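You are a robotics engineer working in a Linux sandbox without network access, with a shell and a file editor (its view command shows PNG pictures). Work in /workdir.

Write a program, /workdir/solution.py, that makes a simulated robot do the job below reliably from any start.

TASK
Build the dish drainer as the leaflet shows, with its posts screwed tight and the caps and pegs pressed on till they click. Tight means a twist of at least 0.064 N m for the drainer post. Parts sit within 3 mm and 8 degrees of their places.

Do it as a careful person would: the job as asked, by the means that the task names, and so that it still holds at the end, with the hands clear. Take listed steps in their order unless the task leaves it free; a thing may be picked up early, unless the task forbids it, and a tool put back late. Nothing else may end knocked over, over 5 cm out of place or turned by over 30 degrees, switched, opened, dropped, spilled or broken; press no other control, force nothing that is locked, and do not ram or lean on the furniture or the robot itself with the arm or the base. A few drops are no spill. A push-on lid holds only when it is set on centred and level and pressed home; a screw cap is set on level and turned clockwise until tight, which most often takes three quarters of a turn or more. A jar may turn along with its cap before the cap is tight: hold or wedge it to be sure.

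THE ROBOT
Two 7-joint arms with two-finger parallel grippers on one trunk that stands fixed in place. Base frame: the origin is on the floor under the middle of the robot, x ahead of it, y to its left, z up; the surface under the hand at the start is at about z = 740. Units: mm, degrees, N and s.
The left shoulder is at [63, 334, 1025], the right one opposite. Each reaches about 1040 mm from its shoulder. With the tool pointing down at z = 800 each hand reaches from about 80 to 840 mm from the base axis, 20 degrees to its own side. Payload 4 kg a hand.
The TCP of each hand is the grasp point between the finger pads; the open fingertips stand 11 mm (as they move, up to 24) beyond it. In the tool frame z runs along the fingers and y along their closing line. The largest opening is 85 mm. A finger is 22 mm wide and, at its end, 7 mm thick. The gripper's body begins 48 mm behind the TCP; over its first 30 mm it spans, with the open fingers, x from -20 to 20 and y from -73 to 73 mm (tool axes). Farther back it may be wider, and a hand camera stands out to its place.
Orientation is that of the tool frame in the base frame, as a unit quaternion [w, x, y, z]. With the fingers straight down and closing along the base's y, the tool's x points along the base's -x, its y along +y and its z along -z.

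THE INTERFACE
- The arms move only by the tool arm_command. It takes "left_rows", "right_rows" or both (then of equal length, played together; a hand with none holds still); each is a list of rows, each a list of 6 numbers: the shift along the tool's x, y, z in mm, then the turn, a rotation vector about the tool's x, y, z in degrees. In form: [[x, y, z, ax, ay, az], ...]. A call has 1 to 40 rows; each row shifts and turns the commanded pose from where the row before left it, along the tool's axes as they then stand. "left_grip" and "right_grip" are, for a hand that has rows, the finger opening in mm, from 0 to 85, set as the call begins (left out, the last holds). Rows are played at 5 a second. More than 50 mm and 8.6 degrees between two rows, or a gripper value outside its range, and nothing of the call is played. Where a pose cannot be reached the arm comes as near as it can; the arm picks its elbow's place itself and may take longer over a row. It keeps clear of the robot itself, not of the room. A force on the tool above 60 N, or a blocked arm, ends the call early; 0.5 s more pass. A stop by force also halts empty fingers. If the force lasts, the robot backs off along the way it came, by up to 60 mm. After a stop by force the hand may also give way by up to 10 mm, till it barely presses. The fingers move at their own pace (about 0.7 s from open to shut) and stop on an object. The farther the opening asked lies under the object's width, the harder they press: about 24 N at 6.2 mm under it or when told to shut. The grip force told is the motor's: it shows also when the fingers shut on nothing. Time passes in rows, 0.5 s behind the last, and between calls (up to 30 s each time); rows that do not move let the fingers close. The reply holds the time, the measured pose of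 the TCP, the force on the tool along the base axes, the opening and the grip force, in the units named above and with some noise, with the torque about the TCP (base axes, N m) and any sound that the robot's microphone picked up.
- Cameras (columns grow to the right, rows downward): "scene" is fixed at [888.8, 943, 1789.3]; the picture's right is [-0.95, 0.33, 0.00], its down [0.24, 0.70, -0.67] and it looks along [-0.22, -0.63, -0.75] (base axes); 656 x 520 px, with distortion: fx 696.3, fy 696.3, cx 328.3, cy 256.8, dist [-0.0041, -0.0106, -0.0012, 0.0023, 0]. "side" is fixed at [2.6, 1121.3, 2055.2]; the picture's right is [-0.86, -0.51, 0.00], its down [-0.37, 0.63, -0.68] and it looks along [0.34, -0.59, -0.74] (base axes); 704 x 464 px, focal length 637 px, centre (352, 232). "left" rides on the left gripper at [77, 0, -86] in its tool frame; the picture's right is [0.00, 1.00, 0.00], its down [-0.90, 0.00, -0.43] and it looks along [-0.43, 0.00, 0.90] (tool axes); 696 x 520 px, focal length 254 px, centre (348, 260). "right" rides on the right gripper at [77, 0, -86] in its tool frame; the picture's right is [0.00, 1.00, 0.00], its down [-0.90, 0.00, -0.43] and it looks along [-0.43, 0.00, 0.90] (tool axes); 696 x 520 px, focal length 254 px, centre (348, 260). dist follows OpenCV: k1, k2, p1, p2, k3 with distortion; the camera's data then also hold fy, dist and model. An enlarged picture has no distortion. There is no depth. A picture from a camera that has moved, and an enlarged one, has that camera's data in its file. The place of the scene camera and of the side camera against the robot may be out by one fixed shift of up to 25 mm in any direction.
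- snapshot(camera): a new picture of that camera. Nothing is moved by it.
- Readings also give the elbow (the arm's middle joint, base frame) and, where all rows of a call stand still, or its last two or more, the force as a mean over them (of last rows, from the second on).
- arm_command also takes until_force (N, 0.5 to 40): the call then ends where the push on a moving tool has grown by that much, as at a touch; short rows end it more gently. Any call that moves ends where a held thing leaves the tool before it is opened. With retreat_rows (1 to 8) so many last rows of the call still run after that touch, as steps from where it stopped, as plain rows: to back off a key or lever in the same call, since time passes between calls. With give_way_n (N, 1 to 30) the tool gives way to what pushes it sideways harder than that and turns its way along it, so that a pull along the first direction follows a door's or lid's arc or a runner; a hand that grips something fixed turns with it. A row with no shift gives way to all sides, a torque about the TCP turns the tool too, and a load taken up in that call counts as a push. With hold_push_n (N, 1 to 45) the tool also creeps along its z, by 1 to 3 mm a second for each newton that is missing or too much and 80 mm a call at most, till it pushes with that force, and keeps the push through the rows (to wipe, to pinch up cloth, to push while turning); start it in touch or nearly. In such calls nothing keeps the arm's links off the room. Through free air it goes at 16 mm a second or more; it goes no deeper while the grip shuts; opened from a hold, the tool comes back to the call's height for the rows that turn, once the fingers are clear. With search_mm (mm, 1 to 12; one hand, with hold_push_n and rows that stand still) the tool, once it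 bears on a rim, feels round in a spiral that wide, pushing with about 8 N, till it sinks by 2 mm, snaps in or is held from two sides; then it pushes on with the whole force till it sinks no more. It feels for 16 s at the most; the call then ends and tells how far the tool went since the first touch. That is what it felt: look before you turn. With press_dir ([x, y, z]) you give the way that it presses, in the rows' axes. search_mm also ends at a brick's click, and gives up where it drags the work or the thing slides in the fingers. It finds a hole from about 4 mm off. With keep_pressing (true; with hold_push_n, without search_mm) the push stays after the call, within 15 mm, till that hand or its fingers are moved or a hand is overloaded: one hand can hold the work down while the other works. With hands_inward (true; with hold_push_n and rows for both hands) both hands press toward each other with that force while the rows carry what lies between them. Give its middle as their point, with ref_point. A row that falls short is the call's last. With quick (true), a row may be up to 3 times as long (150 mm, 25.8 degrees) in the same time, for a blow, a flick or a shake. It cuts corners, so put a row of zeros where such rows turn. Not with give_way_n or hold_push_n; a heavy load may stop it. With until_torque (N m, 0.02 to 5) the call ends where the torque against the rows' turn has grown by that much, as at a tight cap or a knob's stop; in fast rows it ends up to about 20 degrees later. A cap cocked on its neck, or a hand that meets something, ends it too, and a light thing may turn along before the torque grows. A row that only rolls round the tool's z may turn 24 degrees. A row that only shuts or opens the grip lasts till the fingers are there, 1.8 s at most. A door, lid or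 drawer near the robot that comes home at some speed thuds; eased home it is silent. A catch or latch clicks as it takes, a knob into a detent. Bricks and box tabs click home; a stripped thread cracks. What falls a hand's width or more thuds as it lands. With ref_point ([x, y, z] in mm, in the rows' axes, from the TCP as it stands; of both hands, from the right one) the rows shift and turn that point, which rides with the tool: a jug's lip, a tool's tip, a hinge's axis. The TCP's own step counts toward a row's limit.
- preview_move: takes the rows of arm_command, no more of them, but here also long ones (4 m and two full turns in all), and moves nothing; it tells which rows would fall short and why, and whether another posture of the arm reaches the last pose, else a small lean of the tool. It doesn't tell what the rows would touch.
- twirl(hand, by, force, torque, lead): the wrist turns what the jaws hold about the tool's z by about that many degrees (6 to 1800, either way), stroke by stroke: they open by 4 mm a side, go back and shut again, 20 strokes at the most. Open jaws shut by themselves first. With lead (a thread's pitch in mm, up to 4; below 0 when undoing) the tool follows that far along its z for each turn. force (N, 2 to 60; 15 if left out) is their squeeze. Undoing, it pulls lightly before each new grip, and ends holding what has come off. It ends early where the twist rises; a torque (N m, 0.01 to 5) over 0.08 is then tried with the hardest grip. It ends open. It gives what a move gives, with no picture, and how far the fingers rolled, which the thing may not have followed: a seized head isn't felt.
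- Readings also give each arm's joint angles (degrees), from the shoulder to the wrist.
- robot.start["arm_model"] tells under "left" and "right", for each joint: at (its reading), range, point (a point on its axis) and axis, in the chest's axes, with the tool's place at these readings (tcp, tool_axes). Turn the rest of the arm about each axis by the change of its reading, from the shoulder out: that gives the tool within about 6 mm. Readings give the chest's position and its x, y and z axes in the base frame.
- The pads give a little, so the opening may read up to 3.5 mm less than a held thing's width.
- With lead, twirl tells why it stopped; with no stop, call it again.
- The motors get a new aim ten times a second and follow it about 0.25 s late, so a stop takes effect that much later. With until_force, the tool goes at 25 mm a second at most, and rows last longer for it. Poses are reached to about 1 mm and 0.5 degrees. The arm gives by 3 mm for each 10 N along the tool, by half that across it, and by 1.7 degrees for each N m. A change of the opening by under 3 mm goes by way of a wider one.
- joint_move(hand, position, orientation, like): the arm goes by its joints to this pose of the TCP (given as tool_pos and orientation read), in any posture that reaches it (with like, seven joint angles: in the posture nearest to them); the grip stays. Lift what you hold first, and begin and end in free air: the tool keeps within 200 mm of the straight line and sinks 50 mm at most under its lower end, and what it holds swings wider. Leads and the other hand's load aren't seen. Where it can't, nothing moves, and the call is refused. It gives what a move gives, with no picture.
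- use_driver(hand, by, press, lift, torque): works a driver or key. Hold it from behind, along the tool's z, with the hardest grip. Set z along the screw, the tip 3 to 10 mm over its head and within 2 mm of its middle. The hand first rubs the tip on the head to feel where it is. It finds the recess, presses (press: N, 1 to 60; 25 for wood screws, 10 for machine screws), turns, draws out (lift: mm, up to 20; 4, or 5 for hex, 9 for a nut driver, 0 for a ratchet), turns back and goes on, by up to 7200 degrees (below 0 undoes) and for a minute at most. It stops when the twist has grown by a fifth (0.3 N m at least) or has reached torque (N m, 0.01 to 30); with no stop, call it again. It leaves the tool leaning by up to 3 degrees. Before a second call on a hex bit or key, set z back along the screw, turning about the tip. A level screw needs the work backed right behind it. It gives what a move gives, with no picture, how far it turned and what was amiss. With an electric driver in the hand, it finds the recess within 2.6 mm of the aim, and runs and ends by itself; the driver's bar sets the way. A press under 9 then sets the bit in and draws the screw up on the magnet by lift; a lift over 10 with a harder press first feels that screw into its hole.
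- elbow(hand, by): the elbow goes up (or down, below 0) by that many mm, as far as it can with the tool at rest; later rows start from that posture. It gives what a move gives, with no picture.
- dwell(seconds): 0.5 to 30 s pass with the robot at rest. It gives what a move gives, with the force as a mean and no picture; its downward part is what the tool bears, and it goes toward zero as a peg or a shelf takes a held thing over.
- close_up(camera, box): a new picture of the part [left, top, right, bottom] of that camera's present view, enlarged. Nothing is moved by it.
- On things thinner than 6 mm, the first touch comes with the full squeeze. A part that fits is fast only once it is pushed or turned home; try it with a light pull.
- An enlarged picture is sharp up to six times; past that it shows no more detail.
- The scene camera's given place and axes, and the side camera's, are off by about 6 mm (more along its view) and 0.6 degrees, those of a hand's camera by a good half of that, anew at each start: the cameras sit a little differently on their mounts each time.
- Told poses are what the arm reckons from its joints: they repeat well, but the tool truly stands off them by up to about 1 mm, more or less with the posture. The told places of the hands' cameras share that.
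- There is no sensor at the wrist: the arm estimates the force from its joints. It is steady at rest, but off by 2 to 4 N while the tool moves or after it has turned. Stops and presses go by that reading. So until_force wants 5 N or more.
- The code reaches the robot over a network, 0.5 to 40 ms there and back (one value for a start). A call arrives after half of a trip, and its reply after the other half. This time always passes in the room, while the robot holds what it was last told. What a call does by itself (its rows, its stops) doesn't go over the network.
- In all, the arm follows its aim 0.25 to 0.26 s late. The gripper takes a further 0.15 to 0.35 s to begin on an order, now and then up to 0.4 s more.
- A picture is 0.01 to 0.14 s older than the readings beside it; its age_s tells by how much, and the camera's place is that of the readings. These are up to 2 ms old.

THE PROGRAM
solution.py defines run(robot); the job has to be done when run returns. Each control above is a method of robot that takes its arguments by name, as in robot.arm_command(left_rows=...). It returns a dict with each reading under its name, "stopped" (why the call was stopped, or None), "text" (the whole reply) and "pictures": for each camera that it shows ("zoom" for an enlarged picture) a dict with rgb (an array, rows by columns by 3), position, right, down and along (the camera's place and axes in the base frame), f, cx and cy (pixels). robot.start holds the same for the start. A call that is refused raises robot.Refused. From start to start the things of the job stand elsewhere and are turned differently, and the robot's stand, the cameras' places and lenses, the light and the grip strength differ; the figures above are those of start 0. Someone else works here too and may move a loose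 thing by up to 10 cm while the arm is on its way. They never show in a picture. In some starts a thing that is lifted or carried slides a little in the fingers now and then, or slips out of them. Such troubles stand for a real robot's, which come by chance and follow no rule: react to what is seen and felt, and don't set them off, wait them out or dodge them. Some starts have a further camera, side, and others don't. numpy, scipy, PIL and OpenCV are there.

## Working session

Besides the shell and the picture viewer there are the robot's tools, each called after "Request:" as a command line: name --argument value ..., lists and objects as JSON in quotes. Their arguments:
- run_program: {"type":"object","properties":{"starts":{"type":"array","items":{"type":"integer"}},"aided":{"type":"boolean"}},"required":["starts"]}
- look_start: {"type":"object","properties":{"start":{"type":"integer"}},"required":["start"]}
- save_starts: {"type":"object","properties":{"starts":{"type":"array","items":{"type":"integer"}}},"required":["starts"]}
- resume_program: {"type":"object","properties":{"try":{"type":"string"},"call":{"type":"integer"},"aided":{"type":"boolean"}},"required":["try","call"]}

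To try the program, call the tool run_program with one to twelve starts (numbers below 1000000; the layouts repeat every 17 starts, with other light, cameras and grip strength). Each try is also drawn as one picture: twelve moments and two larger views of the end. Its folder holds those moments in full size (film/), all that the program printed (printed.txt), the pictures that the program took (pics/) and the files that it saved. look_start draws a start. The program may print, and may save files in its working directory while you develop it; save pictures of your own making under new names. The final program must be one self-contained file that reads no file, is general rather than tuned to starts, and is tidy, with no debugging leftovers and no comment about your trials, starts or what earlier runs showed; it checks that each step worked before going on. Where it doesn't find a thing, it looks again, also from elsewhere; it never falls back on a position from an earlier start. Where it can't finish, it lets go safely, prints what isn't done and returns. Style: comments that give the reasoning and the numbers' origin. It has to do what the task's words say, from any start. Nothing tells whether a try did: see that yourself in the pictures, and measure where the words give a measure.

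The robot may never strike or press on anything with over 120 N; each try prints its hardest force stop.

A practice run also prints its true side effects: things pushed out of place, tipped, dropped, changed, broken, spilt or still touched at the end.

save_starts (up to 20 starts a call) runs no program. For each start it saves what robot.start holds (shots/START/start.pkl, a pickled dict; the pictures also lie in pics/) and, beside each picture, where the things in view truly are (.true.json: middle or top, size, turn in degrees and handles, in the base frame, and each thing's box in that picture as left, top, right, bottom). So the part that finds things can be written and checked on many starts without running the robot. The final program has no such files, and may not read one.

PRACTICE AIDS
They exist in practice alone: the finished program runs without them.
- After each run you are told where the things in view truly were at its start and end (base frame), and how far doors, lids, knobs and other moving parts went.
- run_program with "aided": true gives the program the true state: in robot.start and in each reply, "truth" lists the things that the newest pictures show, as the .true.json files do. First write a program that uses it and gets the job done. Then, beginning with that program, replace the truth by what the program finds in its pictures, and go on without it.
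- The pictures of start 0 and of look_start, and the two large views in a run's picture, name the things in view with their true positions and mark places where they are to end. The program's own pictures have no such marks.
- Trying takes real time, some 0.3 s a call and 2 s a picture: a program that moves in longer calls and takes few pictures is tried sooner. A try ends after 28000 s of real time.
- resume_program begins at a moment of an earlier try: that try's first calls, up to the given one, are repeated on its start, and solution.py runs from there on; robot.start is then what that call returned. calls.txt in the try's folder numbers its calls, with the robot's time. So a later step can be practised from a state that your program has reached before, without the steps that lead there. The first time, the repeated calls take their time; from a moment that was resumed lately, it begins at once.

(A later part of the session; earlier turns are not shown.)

```bash
cd /workdir; cat src/c_plan.py src/d_arms.py
```

```text
# ---------------------------------------------------------------------------- reach

# From the robot's arm model: shoulders, upper arm, forearm, and from the wrist to the TCP.
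SIDE, OTHER = {"left": 1, "right": -1}, {"left": "right", "right": "left"}
SHOULDER = {hand: np.array([60, 330 * SIDE[hand], 1025.0]) for hand in HANDS}
UPPER_ARM, FOREARM, WRIST = 420.8, 314.4, 309.5
LONGEST = UPPER_ARM + FOREARM - 13
DOWN = pose(turn=(0, 180, 0))
PARKED = {hand: pose((350, 450 * SIDE[hand], 1020)) @ spin(180) @ DOWN for hand in HANDS}
# The hands' middle lines keep this far apart, as each one's camera stands out 100 mm.
ARM_GAP = 215
Posture = namedtuple("Posture", "reach twist bend roll")


def wrist_of(tools):
    return tools[..., :3, 3] - WRIST * tools[..., :3, 2]


def posture(hand, tools):
    """The wrist's distance from the shoulder, and joints 5, 6 and 7, with the elbow up."""
    arm = wrist_of(tools) - SHOULDER[hand]
    reach = norm(arm)
    corner = (FOREARM ** 2 + reach ** 2 - UPPER_ARM ** 2) / (2 * FOREARM * reach)
    slope = np.degrees(np.arccos(arm[..., 2] / reach) + np.arccos(np.clip(corner, -1, 1)))
    forearm = (spin(np.degrees(np.arctan2(arm[..., 1], arm[..., 0])))
               @ pose(turn=np.multiply.outer(slope, (0, 1, 0))))
    M = np.swapaxes(forearm[..., :3, :3], -1, -2) @ tools[..., :3, :3]
    return Posture(reach, np.degrees(np.arctan2(M[..., 1, 2], M[..., 0, 2])),
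                   np.degrees(np.arccos(np.clip(M[..., 2, 2], -1, 1))),
                   SIDE[hand] * np.degrees(np.arctan2(-M[..., 2, 1], M[..., 2, 0])))


def high_elbow(hand, tools):
    """Where the elbow is when it stands as high as it can."""
    arm = wrist_of(tools) - SHOULDER[hand]
    reach = norm(arm)[..., None]
    along = np.minimum((UPPER_ARM ** 2 - FOREARM ** 2 + reach ** 2) / (2 * reach), UPPER_ARM)
    across = UP - arm * arm[..., 2:] / reach ** 2
    return (SHOULDER[hand] + along * arm / reach
            + np.sqrt(UPPER_ARM ** 2 - along ** 2) * across / norm(across)[..., None])


def arm_gap(hand, tools, other_tool):
    """For each pose, the distance between the middle lines of the two arms.

    An upper arm has no camera and swings less than the rest, so it may come 50 mm nearer."""
    def line(side, poses):
        joints = poses[..., :3, 3], wrist_of(poses), high_elbow(side, poses), SHOULDER[side]
        return np.stack([a + (b - a) * t for a, b in zip(joints, joints[1:])
                         for t in (0, 0.25, 0.5, 0.75)], -2)
    gaps = cdist(line(hand, tools).reshape(-1, 3), line(OTHER[hand], other_tool))
    slim = 50 * (np.arange(12) > 8)
    return (gaps.reshape(len(tools), 12, 12) + slim + slim[:, None]).min((1, 2))


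def strain(hand, tools, slack=0):
    """A cost for these poses, roughly in seconds.

    It is infinite where a joint nears its end, where the other arm stands when parked, and
    where the hand lies so flat that the forearm comes down to the things on the table.
    `slack` widens these limits, in mm or degrees."""
    reach, twist, bend, roll = posture(hand, tools)
    tilt = 180 - lean_of(tools)
    excess = np.max([300 - reach, reach - LONGEST, np.abs(twist) - 95, 18 - bend, bend - 112,
                     np.abs(roll) - 160, 150 - wrist_of(tools)[:, 0], tilt - 57,
                     ARM_GAP - arm_gap(hand, tools, PARKED[OTHER[hand]])], 0)
    cost = (np.maximum(reach - 690, 0) / 10 + np.maximum(np.abs(roll) - 90, 0) / 25
            + (tilt / 20) ** 2)
    return np.where(excess < slack, cost, np.inf)


def effort(hand, start, tools):
    """Roughly the seconds that the way from one pose to others takes."""
    return (norm(tools[..., :3, 3] - start[..., :3, 3]) / 300
            + np.abs(posture(hand, tools).roll - posture(hand, start).roll) / 70)


def tilt_and_yaw(tool):
    axis = np.cross(-UP, tool[:3, 2])
    tilt = axis / (norm(axis) + 1e-9) * (180 - lean_of(tool))
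    return tilt, yaw_of(pose(turn=-tilt) @ tool @ DOWN)


def way_between(hand, start, goal, roll):
    """Poses from start to goal, turning the way round that keeps joint 7 in its range.

    The wrist goes in a straight line, so it stays in reach. `roll` is joint 7's reading.
    """
    (tilt, yaw), (end_tilt, end_yaw) = tilt_and_yaw(start), tilt_and_yaw(goal)
    ways = []
    for turn in wrapped(end_yaw - yaw) + np.array([0, 360, -360]):
        steps = max(norm(goal[:3, 3] - start[:3, 3]) / 20, abs(turn) / 6, norm(end_tilt - tilt) / 4)
        t = np.linspace(0, 1, int(steps) + 2)[:, None]
        way = pose(turn=tilt + t * (end_tilt - tilt)) @ spin(yaw + t[:, 0] * turn) @ DOWN
        way[:, :3, 3] = (1 - t) * wrist_of(start) + t * wrist_of(goal) + WRIST * way[:, :3, 2]
        rolls = np.unwrap(posture(hand, way).roll, period=360)
        last = rolls[-1] + 360 * round((roll - rolls[0]) / 360)
        ways.append((max(abs(last), 170), len(ways), way))
    return min(ways)[2]


# ---------------------------------------------------------------------------- room

def surface_points(pieces, spacing):
    points = []
    for piece in pieces:
        for corners in piece[ConvexHull(piece).simplices]:
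            n = int(norm(corners - np.roll(corners, 1, 0)).max() / spacing * 1.5) + 1
            shares = [(i, j, n - i - j) for i in range(n + 1) for j in range(n + 1 - i)]
            points.append(np.array(shares) / n @ corners)
    points = np.concatenate(pieces + points)
    return points[np.unique(np.rint(points / spacing), axis=0, return_index=True)[1]]


@functools.lru_cache(None)
def gripper_points(opening):
    fingers, body = gripper_pieces(opening)
    return surface_points(fingers, 4), surface_points(body + CAMERA_PIECES, 14)


@functools.lru_cache(None)
def shape_points(shape):
    return surface_points(shape.solids, 5)


def draw_heights(heights, shape, T):
    """Raises the height map to the top of this thing, 1 mm wider all round."""
    for piece, faces in zip(shape.solids, shape.faces):
        world = moved(T, piece)
        (i0, i1), (j0, j1) = cell_of([world.min(0) - CELL, world.max(0) + CELL])
        x, y = np.meshgrid(np.arange(i0, i1 + 1), np.arange(j0, j1 + 1), indexing="ij")
        normals = faces[:, :3] @ T[:3, :3].T
        offsets = faces[:, 3] - normals @ T[:3, 3] - norm(normals[:, :2])
        upward = np.where(np.abs(normals[:, 2]) < 1e-4, 1e-4, normals[:, 2])
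        levels = -((np.dstack([x, y]) * CELL + CORNER) @ normals[:, :2].T + offsets) / upward
        top = np.minimum(levels[..., upward > 0].min(2), world[:, 2].max())
        inside = top >= levels[..., upward < 0].max(2) - 0.5
        patch = heights[i0:i1 + 1, j0:j1 + 1]
        patch[inside] = np.maximum(patch, top)[inside]


def widened(image, margin):
    size = 2 * int(margin / CELL) + 1
    return cv2.dilate(image, cv2.getStructuringElement(cv2.MORPH_ELLIPSE, (size, size)))


def around(point, radius):
    area = np.zeros(GRID, np.uint8)
    i, j = cell_of(point)
    return cv2.circle(area, (int(j), int(i)), int(radius / CELL), 1, -1)


class Terrain:
    """How high things stand on the table. All moves near things are vertical, so a pose
    that lies above this map can also be reached from above."""

    def __init__(self, ground, things):
        self.heights = ground.copy()
        for shape, T in things:
            draw_heights(self.heights, shape, T)
        self.maps = {0: self.heights}

    def clearance(self, poses, points, margin=0):
        """How far the points stay above all that stands within the margin of them."""
        if margin not in self.maps:
            self.maps[margin] = widened(self.heights, margin)
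        world = moved(poses, points)
        return (world[..., 2] - self.maps[margin][cell_of(world)]).min(-1)

    def hand_clearance(self, tools, opening, margin=0):
        """The same for a hand; its body is known less well than its fingers and gets 8 mm more."""
        fingers, body = gripper_points(round(opening))
        return np.minimum(self.clearance(tools, fingers, margin),
                          self.clearance(tools, body, margin + 8) - 4)


def flight(hand, way, terrain, opening, load):
    """The way, raised to one hill that keeps the hand and its load 18 mm above the terrain,
    and drawn in toward the shoulder where the height takes it out of reach."""
    way = way.copy()
    for _ in range(3):
        room = terrain.hand_clearance(way, opening, 14)
        if load is not None:
            room = np.minimum(room, terrain.clearance(way, load, 14))
        z = way[:, 2, 3] + np.maximum(18 - room, 0)
        way[:, 2, 3] = np.minimum(np.maximum.accumulate(z), np.maximum.accumulate(z[::-1])[::-1])
        arm = wrist_of(way) - SHOULDER[hand]
        level = np.sqrt(np.maximum((LONGEST + 3) ** 2 - arm[:, 2] ** 2, 300 ** 2))
        way[:, :2, 3] -= arm[:, :2] * np.maximum(1 - level / norm(arm[:, :2]), 0)[:, None]
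    return way


# ---------------------------------------------------------------------------- grips

Grip = namedtuple("Grip", "tool width cost")
Grasp = namedtuple("Grasp", "least hand grip gap starts costs")
Move = namedtuple("Move", "cost hand grip gap pick goal")
ROUND, EITHER_WAY = np.arange(0, 360, 15.0), np.array([0, 180.0])
SLANTS = (0, 10, -10, 20, -20, 30, -30, 40, -40)
CROSSWISE = (35, -35, 45, -45, 55, -55, 70, -70, 90, -90, 135, -135)


def grip(point, width, depth, slant=0, offset=0, facing=0, cost=0):
    """The tool's pose on a part. The fingertips go `depth` beyond the point, which lies
    `offset` from the pads' middle; the tool slants about its closing line."""
    tool = (pose(point) @ spin(facing) @ pose(turn=(0, slant, 0)) @ DOWN
            @ pose((-offset, 0, depth - finger_reach(width))))
    return Grip(tool, width, cost)


def corner_grips(points, width, depths, offsets=(0, -3, 3, -6, 6), facings=(0,)):
    """Grips for a part that lies on its side, where only a corner of the pads has room."""
    return [grip(point, width, depth, slant, offset, facing, 8 - depth / 2 + abs(offset) / 4)
            for point in points for depth in depths for slant in CROSSWISE
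            for offset in offsets for facing in facings]


def gap_grips(length, depths):
    """Grips from end to end, or aslant of that, which get a short lying part out of a gap."""
    lying = pose((0, 0, length / 2), (0, 90, 0))
    return [Grip(lying @ spin(90 + skew) @ grip((0, 0, 0), length, depth).tool, length,
                 12 - depth / 2 + abs(skew) / 5)
            for depth in depths for skew in (0, 22, -22, 45, -45, 68, -68)]


def corner_drop(slant):
    """How much lower than its middle a slanted fingertip reaches."""
    return 11 * abs(np.sin(np.radians(slant)))


# For each kind: its grips, and the turns about its z that leave it the same.
GRIPS = {
    HOOP: ([grip((0, 0, 78.5), 6, 14, slant) for slant in SLANTS]
           + corner_grips([(45, 0, 52)], 6, (8, 2), (0, -9, 9), (90, -90)), EITHER_WAY),
    POST: ([grip((0, 0, 102), 14, 15, slant) for slant in SLANTS]
           + corner_grips([(0, 0, 80)], 14, (5.5, 2)), ROUND),
    SHELF: ([grip((62.5, 0, 22), 3, 15.5 - corner_drop(slant), slant, 0, facing)
             for slant in SLANTS[:7] for facing in (90, -90)], EITHER_WAY),
    CAP: ([grip((0, 0, 10), 19, depth - corner_drop(slant), slant, cost=7 - depth)
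           for slant in SLANTS for depth in (7, 4)]
          + corner_grips([(0, 0, 10), (0, 0, 13)], 19, (7, 5, 3)) + gap_grips(21.5, (7, 4)), ROUND),
    PEG: ([grip((0, 0, 48), 12, 15, slant) for slant in SLANTS]
          + corner_grips([(0, 0, 38)], 12, (5.5, 2)), ROUND),
    CUP: ([grip((0, 0, 76), 54, 9 - corner_drop(slant) / 2, slant) for slant in SLANTS]
          + [grip((0, 0, 48), 52, 12, slant, cost=4) for slant in CROSSWISE], ROUND),
}


def rod_grips(spots, width, depths, turns=ROUND):
    """For each depth, a stack of grips at any slant all round these spots, whose z is a rod's axis."""
    slants = pose(turn=[(0, side * slant, 0) for side in (-1, 1) for slant in range(10, 180, 20)])
    return [Grip(combined(spots, spin(turns), slants, grip((0, 0, 0), width, depth).tool), width,
                 8 - depth / 2) for depth in depths]


def stacked(shape):
    grips, turns = GRIPS[shape]
    return [each._replace(tool=spin(turns) @ each.tool) for each in grips]


# Grips that need only lift a part out from where it has fallen, each a stack of poses.
RESCUE_GRIPS = {
    HOOP: rod_grips(np.r_[pose([(x, 0, z) for x in (-45, 45) for z in range(8, 65, 14)]),
                          pose([(x, 0, 78.5) for x in range(-26, 27, 13)], (0, 90, 0))], 6, (10, 5, 2.8)),
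    POST: rod_grips(pose(on_axis(*range(12, 101, 11))), 14, (12, 6, 3)),
    SHELF: rod_grips(pose([(x, y, 22) for x in (-62.5, 62.5) for y in range(-50, 51, 25)], (90, 0, 0)),
                     3, (12, 7), np.array([90, -90])),
    CAP: stacked(CAP) + rod_grips(pose(on_axis(10)), 19, (8, 5, 3)),
    PEG: rod_grips(pose(on_axis(26, 35, 44, 53, 62)), 12, (12, 6, 3)),
    CUP: stacked(CUP) + rod_grips(pose(on_axis(25, 40, 76)), 53, (14, 7)),
}
# How much wider than the part the fingers open to take it (where room is short, less), and to
# let it go.
TAKE_GAPS, LEAVE_GAP = (20, 8), 14


def upright_frame(shape, T):
    """For a round part, the same pose with its y axis level: the fingers close along it."""
    if len(GRIPS[shape][1]) == 2:
        return T
    return T @ spin(np.degrees(np.arctan2(T[2, 1], T[2, 0])))


def pose_costs(hand, tools, width, gap, rise, terrain, floor, slack=0, askew=0.3):
    """The cost of holding a part at these poses and of rising from there; infinite if it can't.

    `floor` is the least room that the fingertips need under them, and `askew` the sine of the
    steepest slope of their closing line."""
    cost = np.full(len(tools), np.inf)
    able = (np.abs(tools[:, 2, 1]) < askew) & (tools[:, 2, 2] < -0.5)
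    if able.any():
        cost[able] = sum(strain(hand, raised(tools[able], z), slack) for z in (0, rise)) / 2
    for opening in (min(width + gap, 85), width):
        able = np.isfinite(cost)
        if able.any():
            room = terrain.hand_clearance(tools[able], opening)
            snug = terrain.hand_clearance(tools[able], opening, 4) < floor
            cost[able] += np.where(room < floor - slack, np.inf, 2.0 * snug)
    return cost


def place_costs(hand, places, width, terrain, entry, slack=0):
    """`entry` is how deep the part goes into its seat, or 0 on the table. A part in a seat
    may be let go before it is home, so there the fingers may lack some room."""
    floor = -3 if entry else 0.5
    return pose_costs(hand, places, width, LEAVE_GAP, max(entry + 25, 40), terrain, floor, slack)


def plan_place(hand, tool, shape, held, width, goals, terrain, entry):
    """The best pose of the tool that brings a held part to one of the goals, or None.

    The part never sits in the fingers quite as planned, so the limits are a little wider."""
    places = np.concatenate([goal @ spin(GRIPS[shape][1]) for goal in goals]) @ inverse(held)
    costs = place_costs(hand, places, width, terrain, entry, 3) + 3 * effort(hand, tool, places)
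    return places[costs.argmin()] if np.isfinite(costs.min()) else None


def pick_costs(hand, picks, width, gap, terrain, failed, askew=0.3):
    """The fingertips may just touch the table. Poses like those that have failed cost more."""
    costs = (TAKE_GAPS[0] - gap) / 4 + pose_costs(hand, picks, width, gap, 70, terrain, -0.1, 0, askew)
    for old in failed:
        distance, angle = apart(picks, old.pick)
        costs += 6 * (old.hand == hand) * (distance < 15) * (angle < 18)
    return costs


def grasps(shape, start, terrain, failed=()):
    """The ways to take a part at this pose, those by the surest grips first.

    Each holds the tool's poses round the part, and their costs."""
    grips, turns = GRIPS[shape]
    starts = upright_frame(shape, start) @ spin(turns)
    options = [(each.cost + (TAKE_GAPS[0] - gap) / 4, each, gap) for each in grips for gap in TAKE_GAPS]
    for (least, each, gap), hand in itertools.product(sorted(options, key=lambda o: o[0]), HANDS):
        picks = starts @ each.tool
        costs = each.cost + pick_costs(hand, picks, each.width, gap, terrain, failed)
        if np.isfinite(costs.min()):
            yield Grasp(least, hand, each, gap, starts, costs)


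def plan_move(shape, options, goal, terrain, tools, entry):
    """The cheapest of these grasps that also sets the part on the goal, or None.

    `tools` are the hands' present poses."""
    best = None
    for least, hand, each, gap, starts, costs in options:
        if best and least > best.cost:
            break
        picks, places = starts @ each.tool, goal @ spin(GRIPS[shape][1]) @ each.tool
        onward = place_costs(hand, places, each.width, terrain, entry) + effort(hand, picks[:, None], places)
        costs = costs + effort(hand, tools[hand], picks) + onward.min(1)
        if costs.min() < (best.cost if best else np.inf):
            best = Move(costs.min(), hand, each, gap, picks[costs.argmin()], goal)
    return best


def plan_rescue(shape, start, terrain, failed):
    """A move with no goal, by the best grasp there is on a part that lies awkwardly, or None."""
    best = None
    for each, gap, hand in itertools.product(RESCUE_GRIPS[shape], TAKE_GAPS, HANDS):
        picks = upright_frame(shape, start) @ each.tool
        # A part that is held far from its middle may swing round between the pads.
        tips = moved(picks, [(0, 0, finger_reach(each.width))])[:, 0]
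        costs = (each.cost + norm(tips - shape.centre(start)) / 20
                 + pick_costs(hand, picks, each.width, gap, terrain, failed, 0.75))
        if costs.min() < (best.cost if best else np.inf):
            best = Move(costs.min(), hand, each, gap, picks[costs.argmin()], None)
    return best


def plan_stroke(post, terrain, first_hand):
    """The hand, and its poses 10 degrees apart, for the best clockwise stroke on a post.

    Where no hand reaches the post from straight above, a slanted one goes round like a crank."""
    best = (0, None, None)
    for hand, each in itertools.product(HANDS, GRIPS[POST][0][:len(SLANTS)]):
        tools = post @ spin(-10.0 * np.arange(36)) @ each.tool
        costs = strain(hand, tools)
        able = np.isfinite(costs) & (terrain.hand_clearance(tools, 14 + LEAVE_GAP, 6) > 5)
        slant = 180 - lean_of(tools[0])
        for first, count in itertools.product(range(36), range(5, 24)):
            steps = (first + np.arange(count)) % 36
            if able[steps].all() and np.abs(np.diff(posture(hand, tools[steps]).roll)).max() < 40:
                worth = (count * (3 if slant < 3 else 1) * (1.2 if hand == first_hand else 1)
                         / (1 + 0.1 * costs[steps].max()))
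                if worth > best[0]:
                    best = (worth, hand, tools[steps])
    return best[1:]


def viewpoints(hand, target, distance):
    """Tool poses that show the target clear of the fingers, and their lines of sight."""
    tilts = pose(turn=[(0, 0, 0), (0, 18, 0), (0, -18, 0), (18, 0, 0), (-18, 0, 0),
                       (0, 36, 0), (0, -36, 0), (36, 0, 0), (-36, 0, 0)])
    rays = np.array([(-x, y, 1) for x in (0, 0.35, 0.75) for y in (0, -0.35, 0.35)
                     if x < 0.7 or y == 0])
    tools = (spin(ROUND)[:, None] @ DOWN @ tilts).reshape(-1, 4, 4)
    sights = moved(tools, rays / norm(rays)[:, None])
    places = target - distance * sights - moved(tools, [CAMERA[:3, 3]])
    tools = (pose(places) @ tools[:, None]).reshape(-1, 4, 4)
    able = np.isfinite(strain(hand, tools))
    return tools[able], sights.reshape(-1, 3)[able]


# ---------------------------------------------------------------------------- arms

class Setback(Exception):
    """A step went wrong; looking again and trying anew may mend it."""


# Paces, as mm and degrees to a row. A plain row may have 50 and 8.6, a quick one three times that.
# The arm is 3.3 N/mm stiff and stops 0.25 s after 60 N, so at GENTLE a blow stays under 120 N.
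BRISK, STEADY, GENTLE, SLOW, CREEP = (80, 16), (40, 8), (12, 4), (5, 1), (2.5, 1)
STILL = [[0.0] * 6]
# The arm's force reading is off by up to 4 N while it moves; a touch is twice that.
TOUCH = 8


def rows_through(poses, pace):
    """Rows that lead through these poses at an even pace."""
    distances, angles = apart(poses[:-1], poses[1:])
    clock = np.r_[0, np.cumsum(np.maximum(distances / pace[0], angles / pace[1]) + 1e-6)]
    ticks = np.linspace(0, clock[-1], int(clock[-1]) + 2)
    stops = pose(np.stack([np.interp(ticks, clock, poses[:, k, 3]) for k in range(3)], 1))
    stops[:, :3, :3] = Slerp(clock, Rotation.from_matrix(poses[:, :3, :3]))(ticks).as_matrix()
    steps = inverse(stops[:-1]) @ stops[1:]
    return np.c_[steps[:, :3, 3], turn_of(steps)].tolist()


class Arms:
    """The robot's controls, in terms of poses."""

    def __init__(self, robot):
        self.robot, self.now = robot, robot.start
        self.lenses = {hand: Lens() for hand in HANDS}
        self.clicks = 0     # parts heard to snap on, less those heard to pop off

    def ask(self, name, **arguments):
        """Works a control and listens."""
        try:
            reply = getattr(self.robot, name)(**arguments)
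        except self.robot.Refused as refusal:
            raise Setback(f"{name} was refused: {refusal}") from refusal
        heard = " ".join(line for line in reply["text"].splitlines() if line.startswith("heard"))
        self.clicks += heard.count("snap") + heard.count("click") - heard.count("pop")
        return reply

    def call(self, name, **arguments):
        """Works a control that moves an arm, and returns why it stopped early, if it did."""
        self.now = self.ask(name, **arguments)
        return self.now["stopped"]

    def tool(self, hand):
        w, x, y, z = self.now[hand + "_orientation"]
        return pose(self.now[hand + "_tool_pos"],
                    Rotation.from_quat([x, y, z, w]).as_rotvec(degrees=True))

    def opening(self, hand):
        return self.now[hand + "_gripper_width"]

    def play(self, hand, rows, opening=None, **options):
        if opening is not None:
            options[hand + "_grip"] = float(np.clip(opening, 0, 85))
        for first in range(0, len(rows), 40):
            stopped = self.call("arm_command", **{hand + "_rows": rows[first:first + 40]}, **options)
            if stopped:
                return stopped
        return None

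    def follow(self, hand, poses, pace, opening=None, rest=0):
        """Goes through these poses in free air, and then stands still for `rest` rows."""
        rows = rows_through(np.array([self.tool(hand), *poses]), pace) + STILL * rest
        stopped = self.play(hand, rows, opening, quick=pace == BRISK)
        if stopped:
            raise Setback(f"the {hand} hand {stopped}")

    def settle(self, hand, goal, within=0.7):
        """Goes straight to a pose nearby, and makes up for what the joints' friction leaves."""
        for _ in range(3):
            distance, angle = apart(self.tool(hand), goal)
            if distance < within and angle < within:
                return
            self.follow(hand, [goal], GENTLE, rest=1)

    def rise(self, hand, height):
        """Goes straight up. After a push the first millimetres commanded only take that off."""
        self.settle(hand, raised(self.tool(hand), height), 4)

    def lower(self, hand, depth, pace=CREEP):
        """Goes straight down until it touches something; tells whether it did."""
        tool = self.tool(hand)
        rows = rows_through(np.array([tool, raised(tool, -depth)]), pace)
        return bool(self.play(hand, rows, until_force=TOUCH))

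    def press(self, hand, force, seconds, **options):
        """Presses straight down with this force."""
        down = (self.tool(hand)[:3, :3].T @ -UP).tolist()
        self.play(hand, STILL * round(5 * seconds), hold_push_n=force, press_dir=down, **options)

    def set_fingers(self, hand, opening):
        self.play(hand, STILL, opening)

    def mind_elbow(self, hand):
        """Rolls swing the elbow outward, where a wall may be; this puts it up again."""
        elbow, high = np.array(self.now[hand + "_elbow"]), high_elbow(hand, self.tool(hand))
        if SIDE[hand] * elbow[1] > 460 and SIDE[hand] * (elbow[1] - high[1]) > 90:
            self.call("elbow", hand=hand, by=300)

    def way_to(self, hand, goal):
        return way_between(hand, self.tool(hand), goal, self.now[hand + "_joint angles"][6])

    def travel(self, hand, goal, terrain, opening=None, load=None):
        """Goes straight up, across above the terrain, and straight down to the goal.

        `load` holds the points of what the hand carries, in the tool frame."""
        pace = BRISK if load is None else STEADY
        for _ in range(3):
            way = self.way_to(hand, goal)
            for width in {round(self.opening(hand)), round(opening or self.opening(hand))}:
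                way = flight(hand, way, terrain, width, load)
            if way[:, 2, 3].max() > 1200:
                raise Setback(f"there is no clear way for the {hand} hand")
            if apart(self.tool(hand), way[0])[0] > 3:
                self.follow(hand, way[:1], STEADY)
            # The elbow swings by half the roll, so it is minded after each 70 degrees.
            legs = int(np.ptp(np.unwrap(posture(hand, way).roll, period=360)) / 70) + 1
            for leg in np.array_split(way, legs):
                self.follow(hand, leg, pace, opening)
                self.mind_elbow(hand)
            distance, angle = apart(self.tool(hand), way[-1])
            if distance < 10 and angle < 3:
                self.follow(hand, [way[-1], goal], GENTLE, rest=2)
                return
            self.call("elbow", hand=hand, by=300)
        raise Setback(f"the {hand} hand does not reach its goal")

    def look(self, hand, points=None):
        """A picture of this hand's camera, enlarged to these points if any are given."""
        eye = self.tool(hand) @ CAMERA
        if points is None:
            picture = self.ask("snapshot", camera=hand)["pictures"][hand]
        else:
            local = moved(inverse(eye), points)
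            uv = PICTURE / 2 + FOCAL * local[:, :2] / np.maximum(local[:, 2:], 20)
            low, high = np.clip([uv.min(0) - 12, uv.max(0) + 12], 0, PICTURE)
            size = PICTURE * np.clip(((high - low) / PICTURE).max(), 0.2, 1)
            corner = np.clip((low + high - size) / 2, 0, PICTURE - size)
            box = [int(edge) for edge in (*corner, *(corner + size))]
            picture = self.ask("close_up", camera=hand, box=box)["pictures"]["zoom"]
        # The picture tells its axes more finely than the quaternion does.
        axes = np.c_[picture["right"], picture["down"], picture["along"]]
        eye[:3, :3] = Rotation.from_matrix(axes).as_matrix()
        return View(picture, self.lenses[hand], eye, self.opening(hand))
```

```bash
cd /workdir; cat src/e_bench.py
```

```text
# ---------------------------------------------------------------------------- the bench

# The cup, the tallest thing that stands loose, ends 94 mm above the table. Ways keep above that
# everywhere, as such a thing may have been moved since it was last seen.
CRUISE = TABLE + 95
# A post on its board ends 136 mm above the table, the leaflet 262 mm.
ABOVE_PARTS, ABOVE_ALL = TABLE + 145, TABLE + 255
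# Where the left hand looks first (x, y, yaw), and what it looks at next (x, y). The right hand
# does the same, mirrored, and between them they see the whole table from two sides.
STATIONS = ((430, 475, 90), (540, 285, 90), (430, 125, 270))
TARGETS = ((620, 90), (650, 430), (370, 480), (350, 180))
SHELF_SEAT = pose((89, 0, 128))
COUNTS = {POST: 4, HOOP: 5, SHELF: 1, CUP: 1, CAP: 4, PEG: 2}


class Part:
    """A part that is not fitted yet."""

    def __init__(self, shape, T):
        self.shape, self.pose = shape, T
        self.tries, self.failed = 0, []     # how often it was chosen; grasps that missed it

    @property
    def centre(self):
        return self.shape.centre(self.pose)


def patches(mask, least):
    """The rim of each patch of a mask that has at least so many cells."""
    solid = cv2.morphologyEx(mask.astype(np.uint8), cv2.MORPH_OPEN, np.ones((5, 5)))
    rims = cv2.findContours(solid, cv2.RETR_EXTERNAL, cv2.CHAIN_APPROX_SIMPLE)[0]
    return [rim for rim in rims if cv2.contourArea(rim) > least]


def filled(rims):
    mask = np.zeros(GRID, np.uint8)
    for rim in rims:
        cv2.fillConvexPoly(mask, cv2.convexHull(rim), 1)
    return mask


def box_around(point, radius):
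    return point + radius * np.r_[np.eye(3), -np.eye(3)]


def at_rest(shape, T):
    """The pose, with what the pictures leave open set by gravity: a part that is nearly upright
    stands upright, and one that nearly touches the table or a board does."""
    if shape is SHELF:
        return T
    if lean_of(T) < 3:
        T = pose(shape.centre(T)) @ spin(yaw_of(T)) @ pose(-shape.middle)
    for support in (TABLE, BOARD):
        if abs(moved(T, shape.vertices)[:, 2].min() - support) < 2:
            return shape.set_down(T, support)
    return T


def is_bare_table(shape, T, views):
    """A shadow can have a part's outline, but inside it is as green as the table."""
    shares = [cv2.remap(view.share("table"), view.project(moved(T, shape.cores))[None]
                        .astype(np.float32), None, cv2.INTER_LINEAR) for view in views]
    return shape in (POST, PEG, CAP, CUP) and np.mean(shares) > 0.6


class Bench:
    """What is known of the table and the things on it, and the looking that finds it out."""

    def __init__(self, arms):
        self.arms = arms
        self.table = around((480, 0), 900)
        self.ground = np.full(GRID, ABOVE_ALL, np.float32)
        self.base = self.leaflet = None
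        self.strayed = False    # whether the drainer may be elsewhere by now
        self.loose = []         # parts
        self.fitted = []        # (shape, pose on the base)
        self.busy = None        # the hand that holds something
        self.unreached = []     # (hand, pose) of viewpoints that an arm failed to get to

    # -- the room

    def parts(self, shape):
        return [part for part in self.loose if part.shape is shape]

    def things(self, without=None):
        things = [(part.shape, part.pose) for part in self.loose if part is not without]
        if self.base is not None:
            things += [(BASE, self.base)] + [(shape, self.base @ T) for shape, T in self.fitted]
        if self.leaflet is not None:
            things.append((LEAFLET, self.leaflet))
        return things

    def terrain(self, without=None, floor=0):
        return Terrain(np.maximum(self.ground, floor), self.things(without))

    def screens(self, part=None):
        """The pieces of other things that may hide this part or be taken for it.

        Parts show well on the light base and shelf, and may fall on them. Only a search with
        no guess has to keep off the slots of the shelf, while that lies on the table."""
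        return [piece for shape, T in self.things(part) for piece in shape.pieces(T)
                if shape not in (BASE, SHELF) or shape is SHELF and not part and T[2, 3] < CRUISE]

    def gaps_on_way(self, hand, goal):
        return arm_gap(hand, self.arms.way_to(hand, goal), self.arms.tool(OTHER[hand]))

    def move(self, hand, goal, opening=None, load=None, without=None):
        """Takes a hand to a pose, after getting the other one out of the way."""
        if self.busy != OTHER[hand] and self.gaps_on_way(hand, goal).min() < ARM_GAP:
            self.arms.travel(OTHER[hand], PARKED[OTHER[hand]], self.terrain(floor=CRUISE))
        self.arms.travel(hand, goal, self.terrain(without, CRUISE), opening, load)

    # -- looking

    def go_and_face(self, hands, target, distance, dislike, without=None):
        """Takes the hand that can do so best to where it sees the target; returns it, or None."""
        heights, cruise = self.terrain(without).heights, self.terrain(floor=CRUISE)
        options = []
        for hand in hands:
            tools, sights = viewpoints(hand, target, distance)
            if len(tools):
                rays = target - sights[:, None] * np.arange(25.0, distance, 3)[:, None]
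                hidden = (rays[..., 2] < heights[cell_of(rays)]).any(1)
                costs = (effort(hand, self.arms.tool(hand), tools) + 0.3 * strain(hand, tools)
                         + 6 * hidden + dislike(tools, sights))
                options += [(cost, hand, tool) for cost, tool in zip(costs, tools)]
        for _, hand, tool in sorted(options, key=lambda option: option[0]):
            if cruise.hand_clearance(tool, 85, 14) > 18 and all(
                    side != hand or apart(tool, old)[0] > 100 for side, old in self.unreached):
                gaps = self.gaps_on_way(hand, tool)
                if self.busy != OTHER[hand] or gaps.min() >= min(ARM_GAP, gaps[0]):
                    self.unreached.append((hand, tool))
                    self.move(hand, tool, 85)
                    self.unreached.pop()
                    return hand
        return None

    def views_of(self, target, radius, count, distance, without=None, hands=HANDS, rolled=False):
        """Pictures of a spot: first a steep one, then others from directions unlike those so far.

        The table should be behind it, as a dark part doesn't show against the robot's stand."""
        views = []

        def dislike(tools, sights):
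            behind = target + sights * (TABLE - 35 - target[2]) / np.minimum(sights[:, 2:], -0.1)
            cost = 3.0 * (self.table[cell_of(behind)] == 0)
            cost += 0 if views else angle_between(sights, -UP) / 8
            for view in views:
                cost += np.maximum(40 - angle_between(sights, target - view.eye[:3, 3]), 0) / 6
                if rolled:
                    cost += np.maximum(80 - apart(tools @ CAMERA, view.eye)[1], 0) / 12
            return cost

        for _ in range(count):
            hand = self.go_and_face(hands, target, distance, dislike, without)
            if hand is None:
                break
            views.append(self.arms.look(hand, box_around(target, radius)))
            hands = (hand,)
        return views

    def overview(self):
        views = []
        for hand, (x, y, yaw) in itertools.product(HANDS, STATIONS):
            self.move(hand, pose((x, y * SIDE[hand], 1030)) @ spin(yaw * SIDE[hand]) @ DOWN, 85)
            views.append(self.arms.look(hand))
        return views

    def second_overview(self):
        return [view for hand, (x, y) in itertools.product(HANDS, TARGETS) for view in
                self.views_of(np.array([x, y * SIDE[hand], TABLE]), 500, 1, 390, hands=(hand,))]

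    def look_round(self, near=None, radius=0):
        """Sets of pictures, each with the area to search: around a place, then everywhere."""
        if near is not None:
            yield (self.views_of(np.r_[near[:2], TABLE], radius, 3, 330),
                   self.table & around(near, radius + 40))
        yield self.overview(), self.table
        yield self.second_overview(), self.table

    # -- the first survey

    def survey(self):
        """Finds the base, the cameras' errors, the table, the leaflet and the parts."""
        views = []
        for more, area in self.look_round():
            views += more
            if self.find_drainer(views, area) and self.calibrate(views) and self.map_table(views):
                break
        else:
            raise Setback("the base, the table or the leaflet was not found")
        self.ground[:] = ABOVE_PARTS
        holes = moved(self.base, HOLES).mean(0)
        closer = [view for hand in HANDS
                  for view in self.views_of(holes, 110, 3, 285, hands=(hand,), rolled=True)]
        views += self.second_overview()
        if not (self.calibrate(views + closer) and self.map_table(views)):
            raise Setback("the base or the leaflet was not seen again")
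        self.loose = []
        for shape, count in COUNTS.items():
            found = find(shape, views, self.table, self.screens(), count)
            self.loose += [Part(shape, each.pose) for each in found]
        self.map_racks()
        # A part that isn't known is an obstacle that isn't known, so it is sought at once.
        for shape, count in COUNTS.items():
            for _ in range(count - len(self.parts(shape))):
                self.seek(shape, itertools.chain([(views, self.table)], self.look_round()))

    def calibrate(self, views):
        fits = [(view, fit(BASE, self.base, [view], (4, 4, 3, 0.3, 0.3, 1))) for view in views]
        sightings = [(view, each.pose) for view, each in fits
                     if is_sure(each) and len(outline(HOLES_ALONE, each.pose, view).points) > 20]
        if sightings:
            self.base = calibrate(sightings)
        return bool(sightings)

    def map_table(self, views):
        """Maps the green table top, the wooden boards on it, and the leaflet."""
        green = patches(Evidence(views, "table").at(TABLE) > 0.5, 2000)
        if not green:
            return False
        table = widened(filled([np.concatenate(green)]), 12)
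        lattice = np.zeros_like(table)
        lattice[::5, ::5] = table[::5, ::5]
        guesses = candidates(LEAFLET, Evidence(views, "plain"), LEAFLET.rests, [TABLE], lattice, 1)
        if not guesses:
            return False
        boards = filled(patches(Evidence(views, "board").at(BOARD) * table > 0.5, 500))
        self.table = table
        self.ground = np.where(widened(boards, 2), BOARD, TABLE).astype(np.float32)
        self.leaflet = fit(LEAFLET, guesses[0], views, (6, 6, 2, 0.2, 2, 1.5)).pose
        return True

    def map_racks(self):
        """The hoops stand in two rails 14 mm high, and the posts on pins."""
        racks = {HOOP: [block((x - 10, x + 10), (-26, 26), (0, 15)) for x in (-45, 45)],
                 POST: [turned((5, 0), (5, 11))]}
        for shape, pieces in racks.items():
            rack = Shape("rack", "plain", pieces)
            for part in self.parts(shape):
                draw_heights(self.ground, rack, rack.set_down(levelled(part.pose), BOARD))

    # -- loose parts

    def examine(self, part):
        """Looks closely at a part from two sides; tells whether it is there."""
        shape, known = part.shape, self.screens(part)
        views = self.views_of(part.centre, shape.radius + 8, 2, 215 + shape.radius / 2, part)
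        if not views:
            return False
        best = fit(shape, part.pose, views, (3, 3, 3, 3, 3, 3), known=known)
        if shape is CAP:
            best = refit_cap(best, views)
        if best.agreement < 0.75:
            area = around(part.centre, shape.radius + 20)
            best = max([best] + find(shape, views, area, known, 1, fallen=True), key=merit)
        taken = any(other is shape and norm(shape.centre(T) - shape.centre(best.pose)) < 12
                    for other, T in self.things(part))
        if taken or best.agreement < 0.5 or best.count < 20 or is_bare_table(shape, best.pose, views):
            return False
        lying_post = shape is POST and 70 < lean_of(best.pose) < 110
        part.pose = at_rest(shape, pin_end(best.pose, views) if lying_post else best.pose)
        return True

    def seek(self, shape, looks):
        """One more loose part of a kind, hinted at by these looks and then seen closely, or None."""
        for views, area in looks:
            for each in find(shape, views, area, self.screens(), 3, fallen=True) if views else ():
                part = Part(shape, each.pose)
                self.loose.append(part)
                if self.examine(part):
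                    return part
                self.loose.remove(part)
        return None

    def locate(self, part):
        """The part with its pose renewed. It may have fallen, or been moved by 100 mm."""
        if self.examine(part):
            return part
        self.loose.remove(part)
        return self.seek(part.shape, self.look_round(part.centre, 120 + part.shape.radius))

    # -- the drainer

    def marker(self):
        """The shape by which the drainer is known at this stage, and its pose on the base."""
        if any(shape is SHELF for shape, _ in self.fitted):
            return SHELF, SHELF_SEAT
        firm = {HOOP: HOOP_ANKLES, POST: [POST_BODY]}
        marks = [("dark", moved(T, piece)) for shape, T in self.fitted for piece in firm[shape]]
        screens = [piece for shape, T in self.fitted for piece in shape.pieces(T)]
        marks += [(colour, piece) for colour, piece in BASE.marks if piece is TRAY
                  or all(abs(piece[0, 0] - T[0, 3]) > 10 for _, T in self.fitted)]
        return Shape("drainer", "dark", [TRAY], marks=marks, screens=screens), np.eye(4)

    def find_drainer(self, views, area):
        """Looks for the drainer anywhere in the area; tells whether it was found."""
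        shape, seat = self.marker()
        clue = SHELF if shape is SHELF else BASE
        # The holes look the same from both ends; the tray's outline tells which end is which.
        # The shelf doesn't tell, but a drainer that is pushed aside isn't turned round.
        middle = clue.cores.mean(0) * (1, 1, 0)
        ends = np.eye(4), pose(middle) @ spin(180) @ pose(-middle)
        fits = [fit(shape, guess @ end, [view], (4, 4, 2, 0.3, 0.3, 2)) for view in views
                for guess in candidates(clue, Evidence([view], "dark"), clue.rests,
                                        [TABLE + seat[2, 3]], area, 2) for end in ends
                if clue is BASE or apart(guess @ end, self.base)[1] < 90]
        fits = [each for each in fits if is_sure(each)]
        if fits:
            self.base, self.strayed = max(fits, key=merit).pose @ inverse(seat), False
        return bool(fits)

    def seek_drainer(self):
        if not any(self.find_drainer(*look) for look in self.look_round(self.base[:3, 3], 300)):
            raise Setback("the drainer was not found")

    def base_in(self, view, load):
        """The base's pose as this view shows it, or None. It slides a little when worked on."""
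        shape, seat = self.marker()
        known = load + [piece for part in self.loose for piece in part.shape.pieces(part.pose)]
        known += [piece for other, T in self.fitted if other in (CAP, PEG, CUP)
                  for piece in other.pieces(self.base @ T)]
        start = pose((*self.base[:2, 3], TABLE)) @ spin(yaw_of(self.base)) @ seat
        for slid in (2, 7):
            found = fit(shape, start, [view], (slid, slid, 0.4, 0.05, 0.05, slid / 3), known=known)
            if found.agreement > 0.6 and found.count > 25:
                return found.pose @ inverse(seat)
        return None

    def post_watcher(self, hand, part, target):
        """Sets the other hand where it sees the target from the side, across the working hand's
        fingers but 35 degrees off, so that hoops in a row do not cover each other."""
        closing = self.arms.tool(hand)[:3, 1] * (1, 1, 0)

        def dislike(_, sights):
            aside = angle_between(sights * (1, 1, 0), closing)
            return (np.abs(np.minimum(aside, 180 - aside) - 35) / 12
                    + np.maximum(55 - angle_between(sights, -UP), 0) / 5)

        self.go_and_face((OTHER[hand],), target, 370, dislike, part)

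    def close_views(self, hand, part):
        """Pictures of a part over the drainer, from both hands. They renew the base's pose."""
        corners, load = moved(part.pose, part.shape.vertices), part.shape.pieces(part.pose)
        shape, seat = self.marker()
        wide, near = self.arms.look(hand), self.arms.look(hand, corners)
        side = self.arms.look(OTHER[hand], np.r_[corners, moved(self.base @ seat, 0.9 * shape.vertices)])
        side.hand_pieces += wide.hand_pieces
        own, other = self.base_in(wide, load), self.base_in(side, load)
        self.strayed = own is None and other is None
        if self.strayed:
            if not self.find_drainer([wide, self.arms.look(OTHER[hand])], self.table):
                raise Setback("the drainer is not where it was")
            return [near]
        self.base = other if own is None else own
        if other is None:
            return [near]
        # The arms' errors differ by a millimetre or so; the base ties them together.
        side.told = self.base @ inverse(other) @ side.told
        return [near, side]
```

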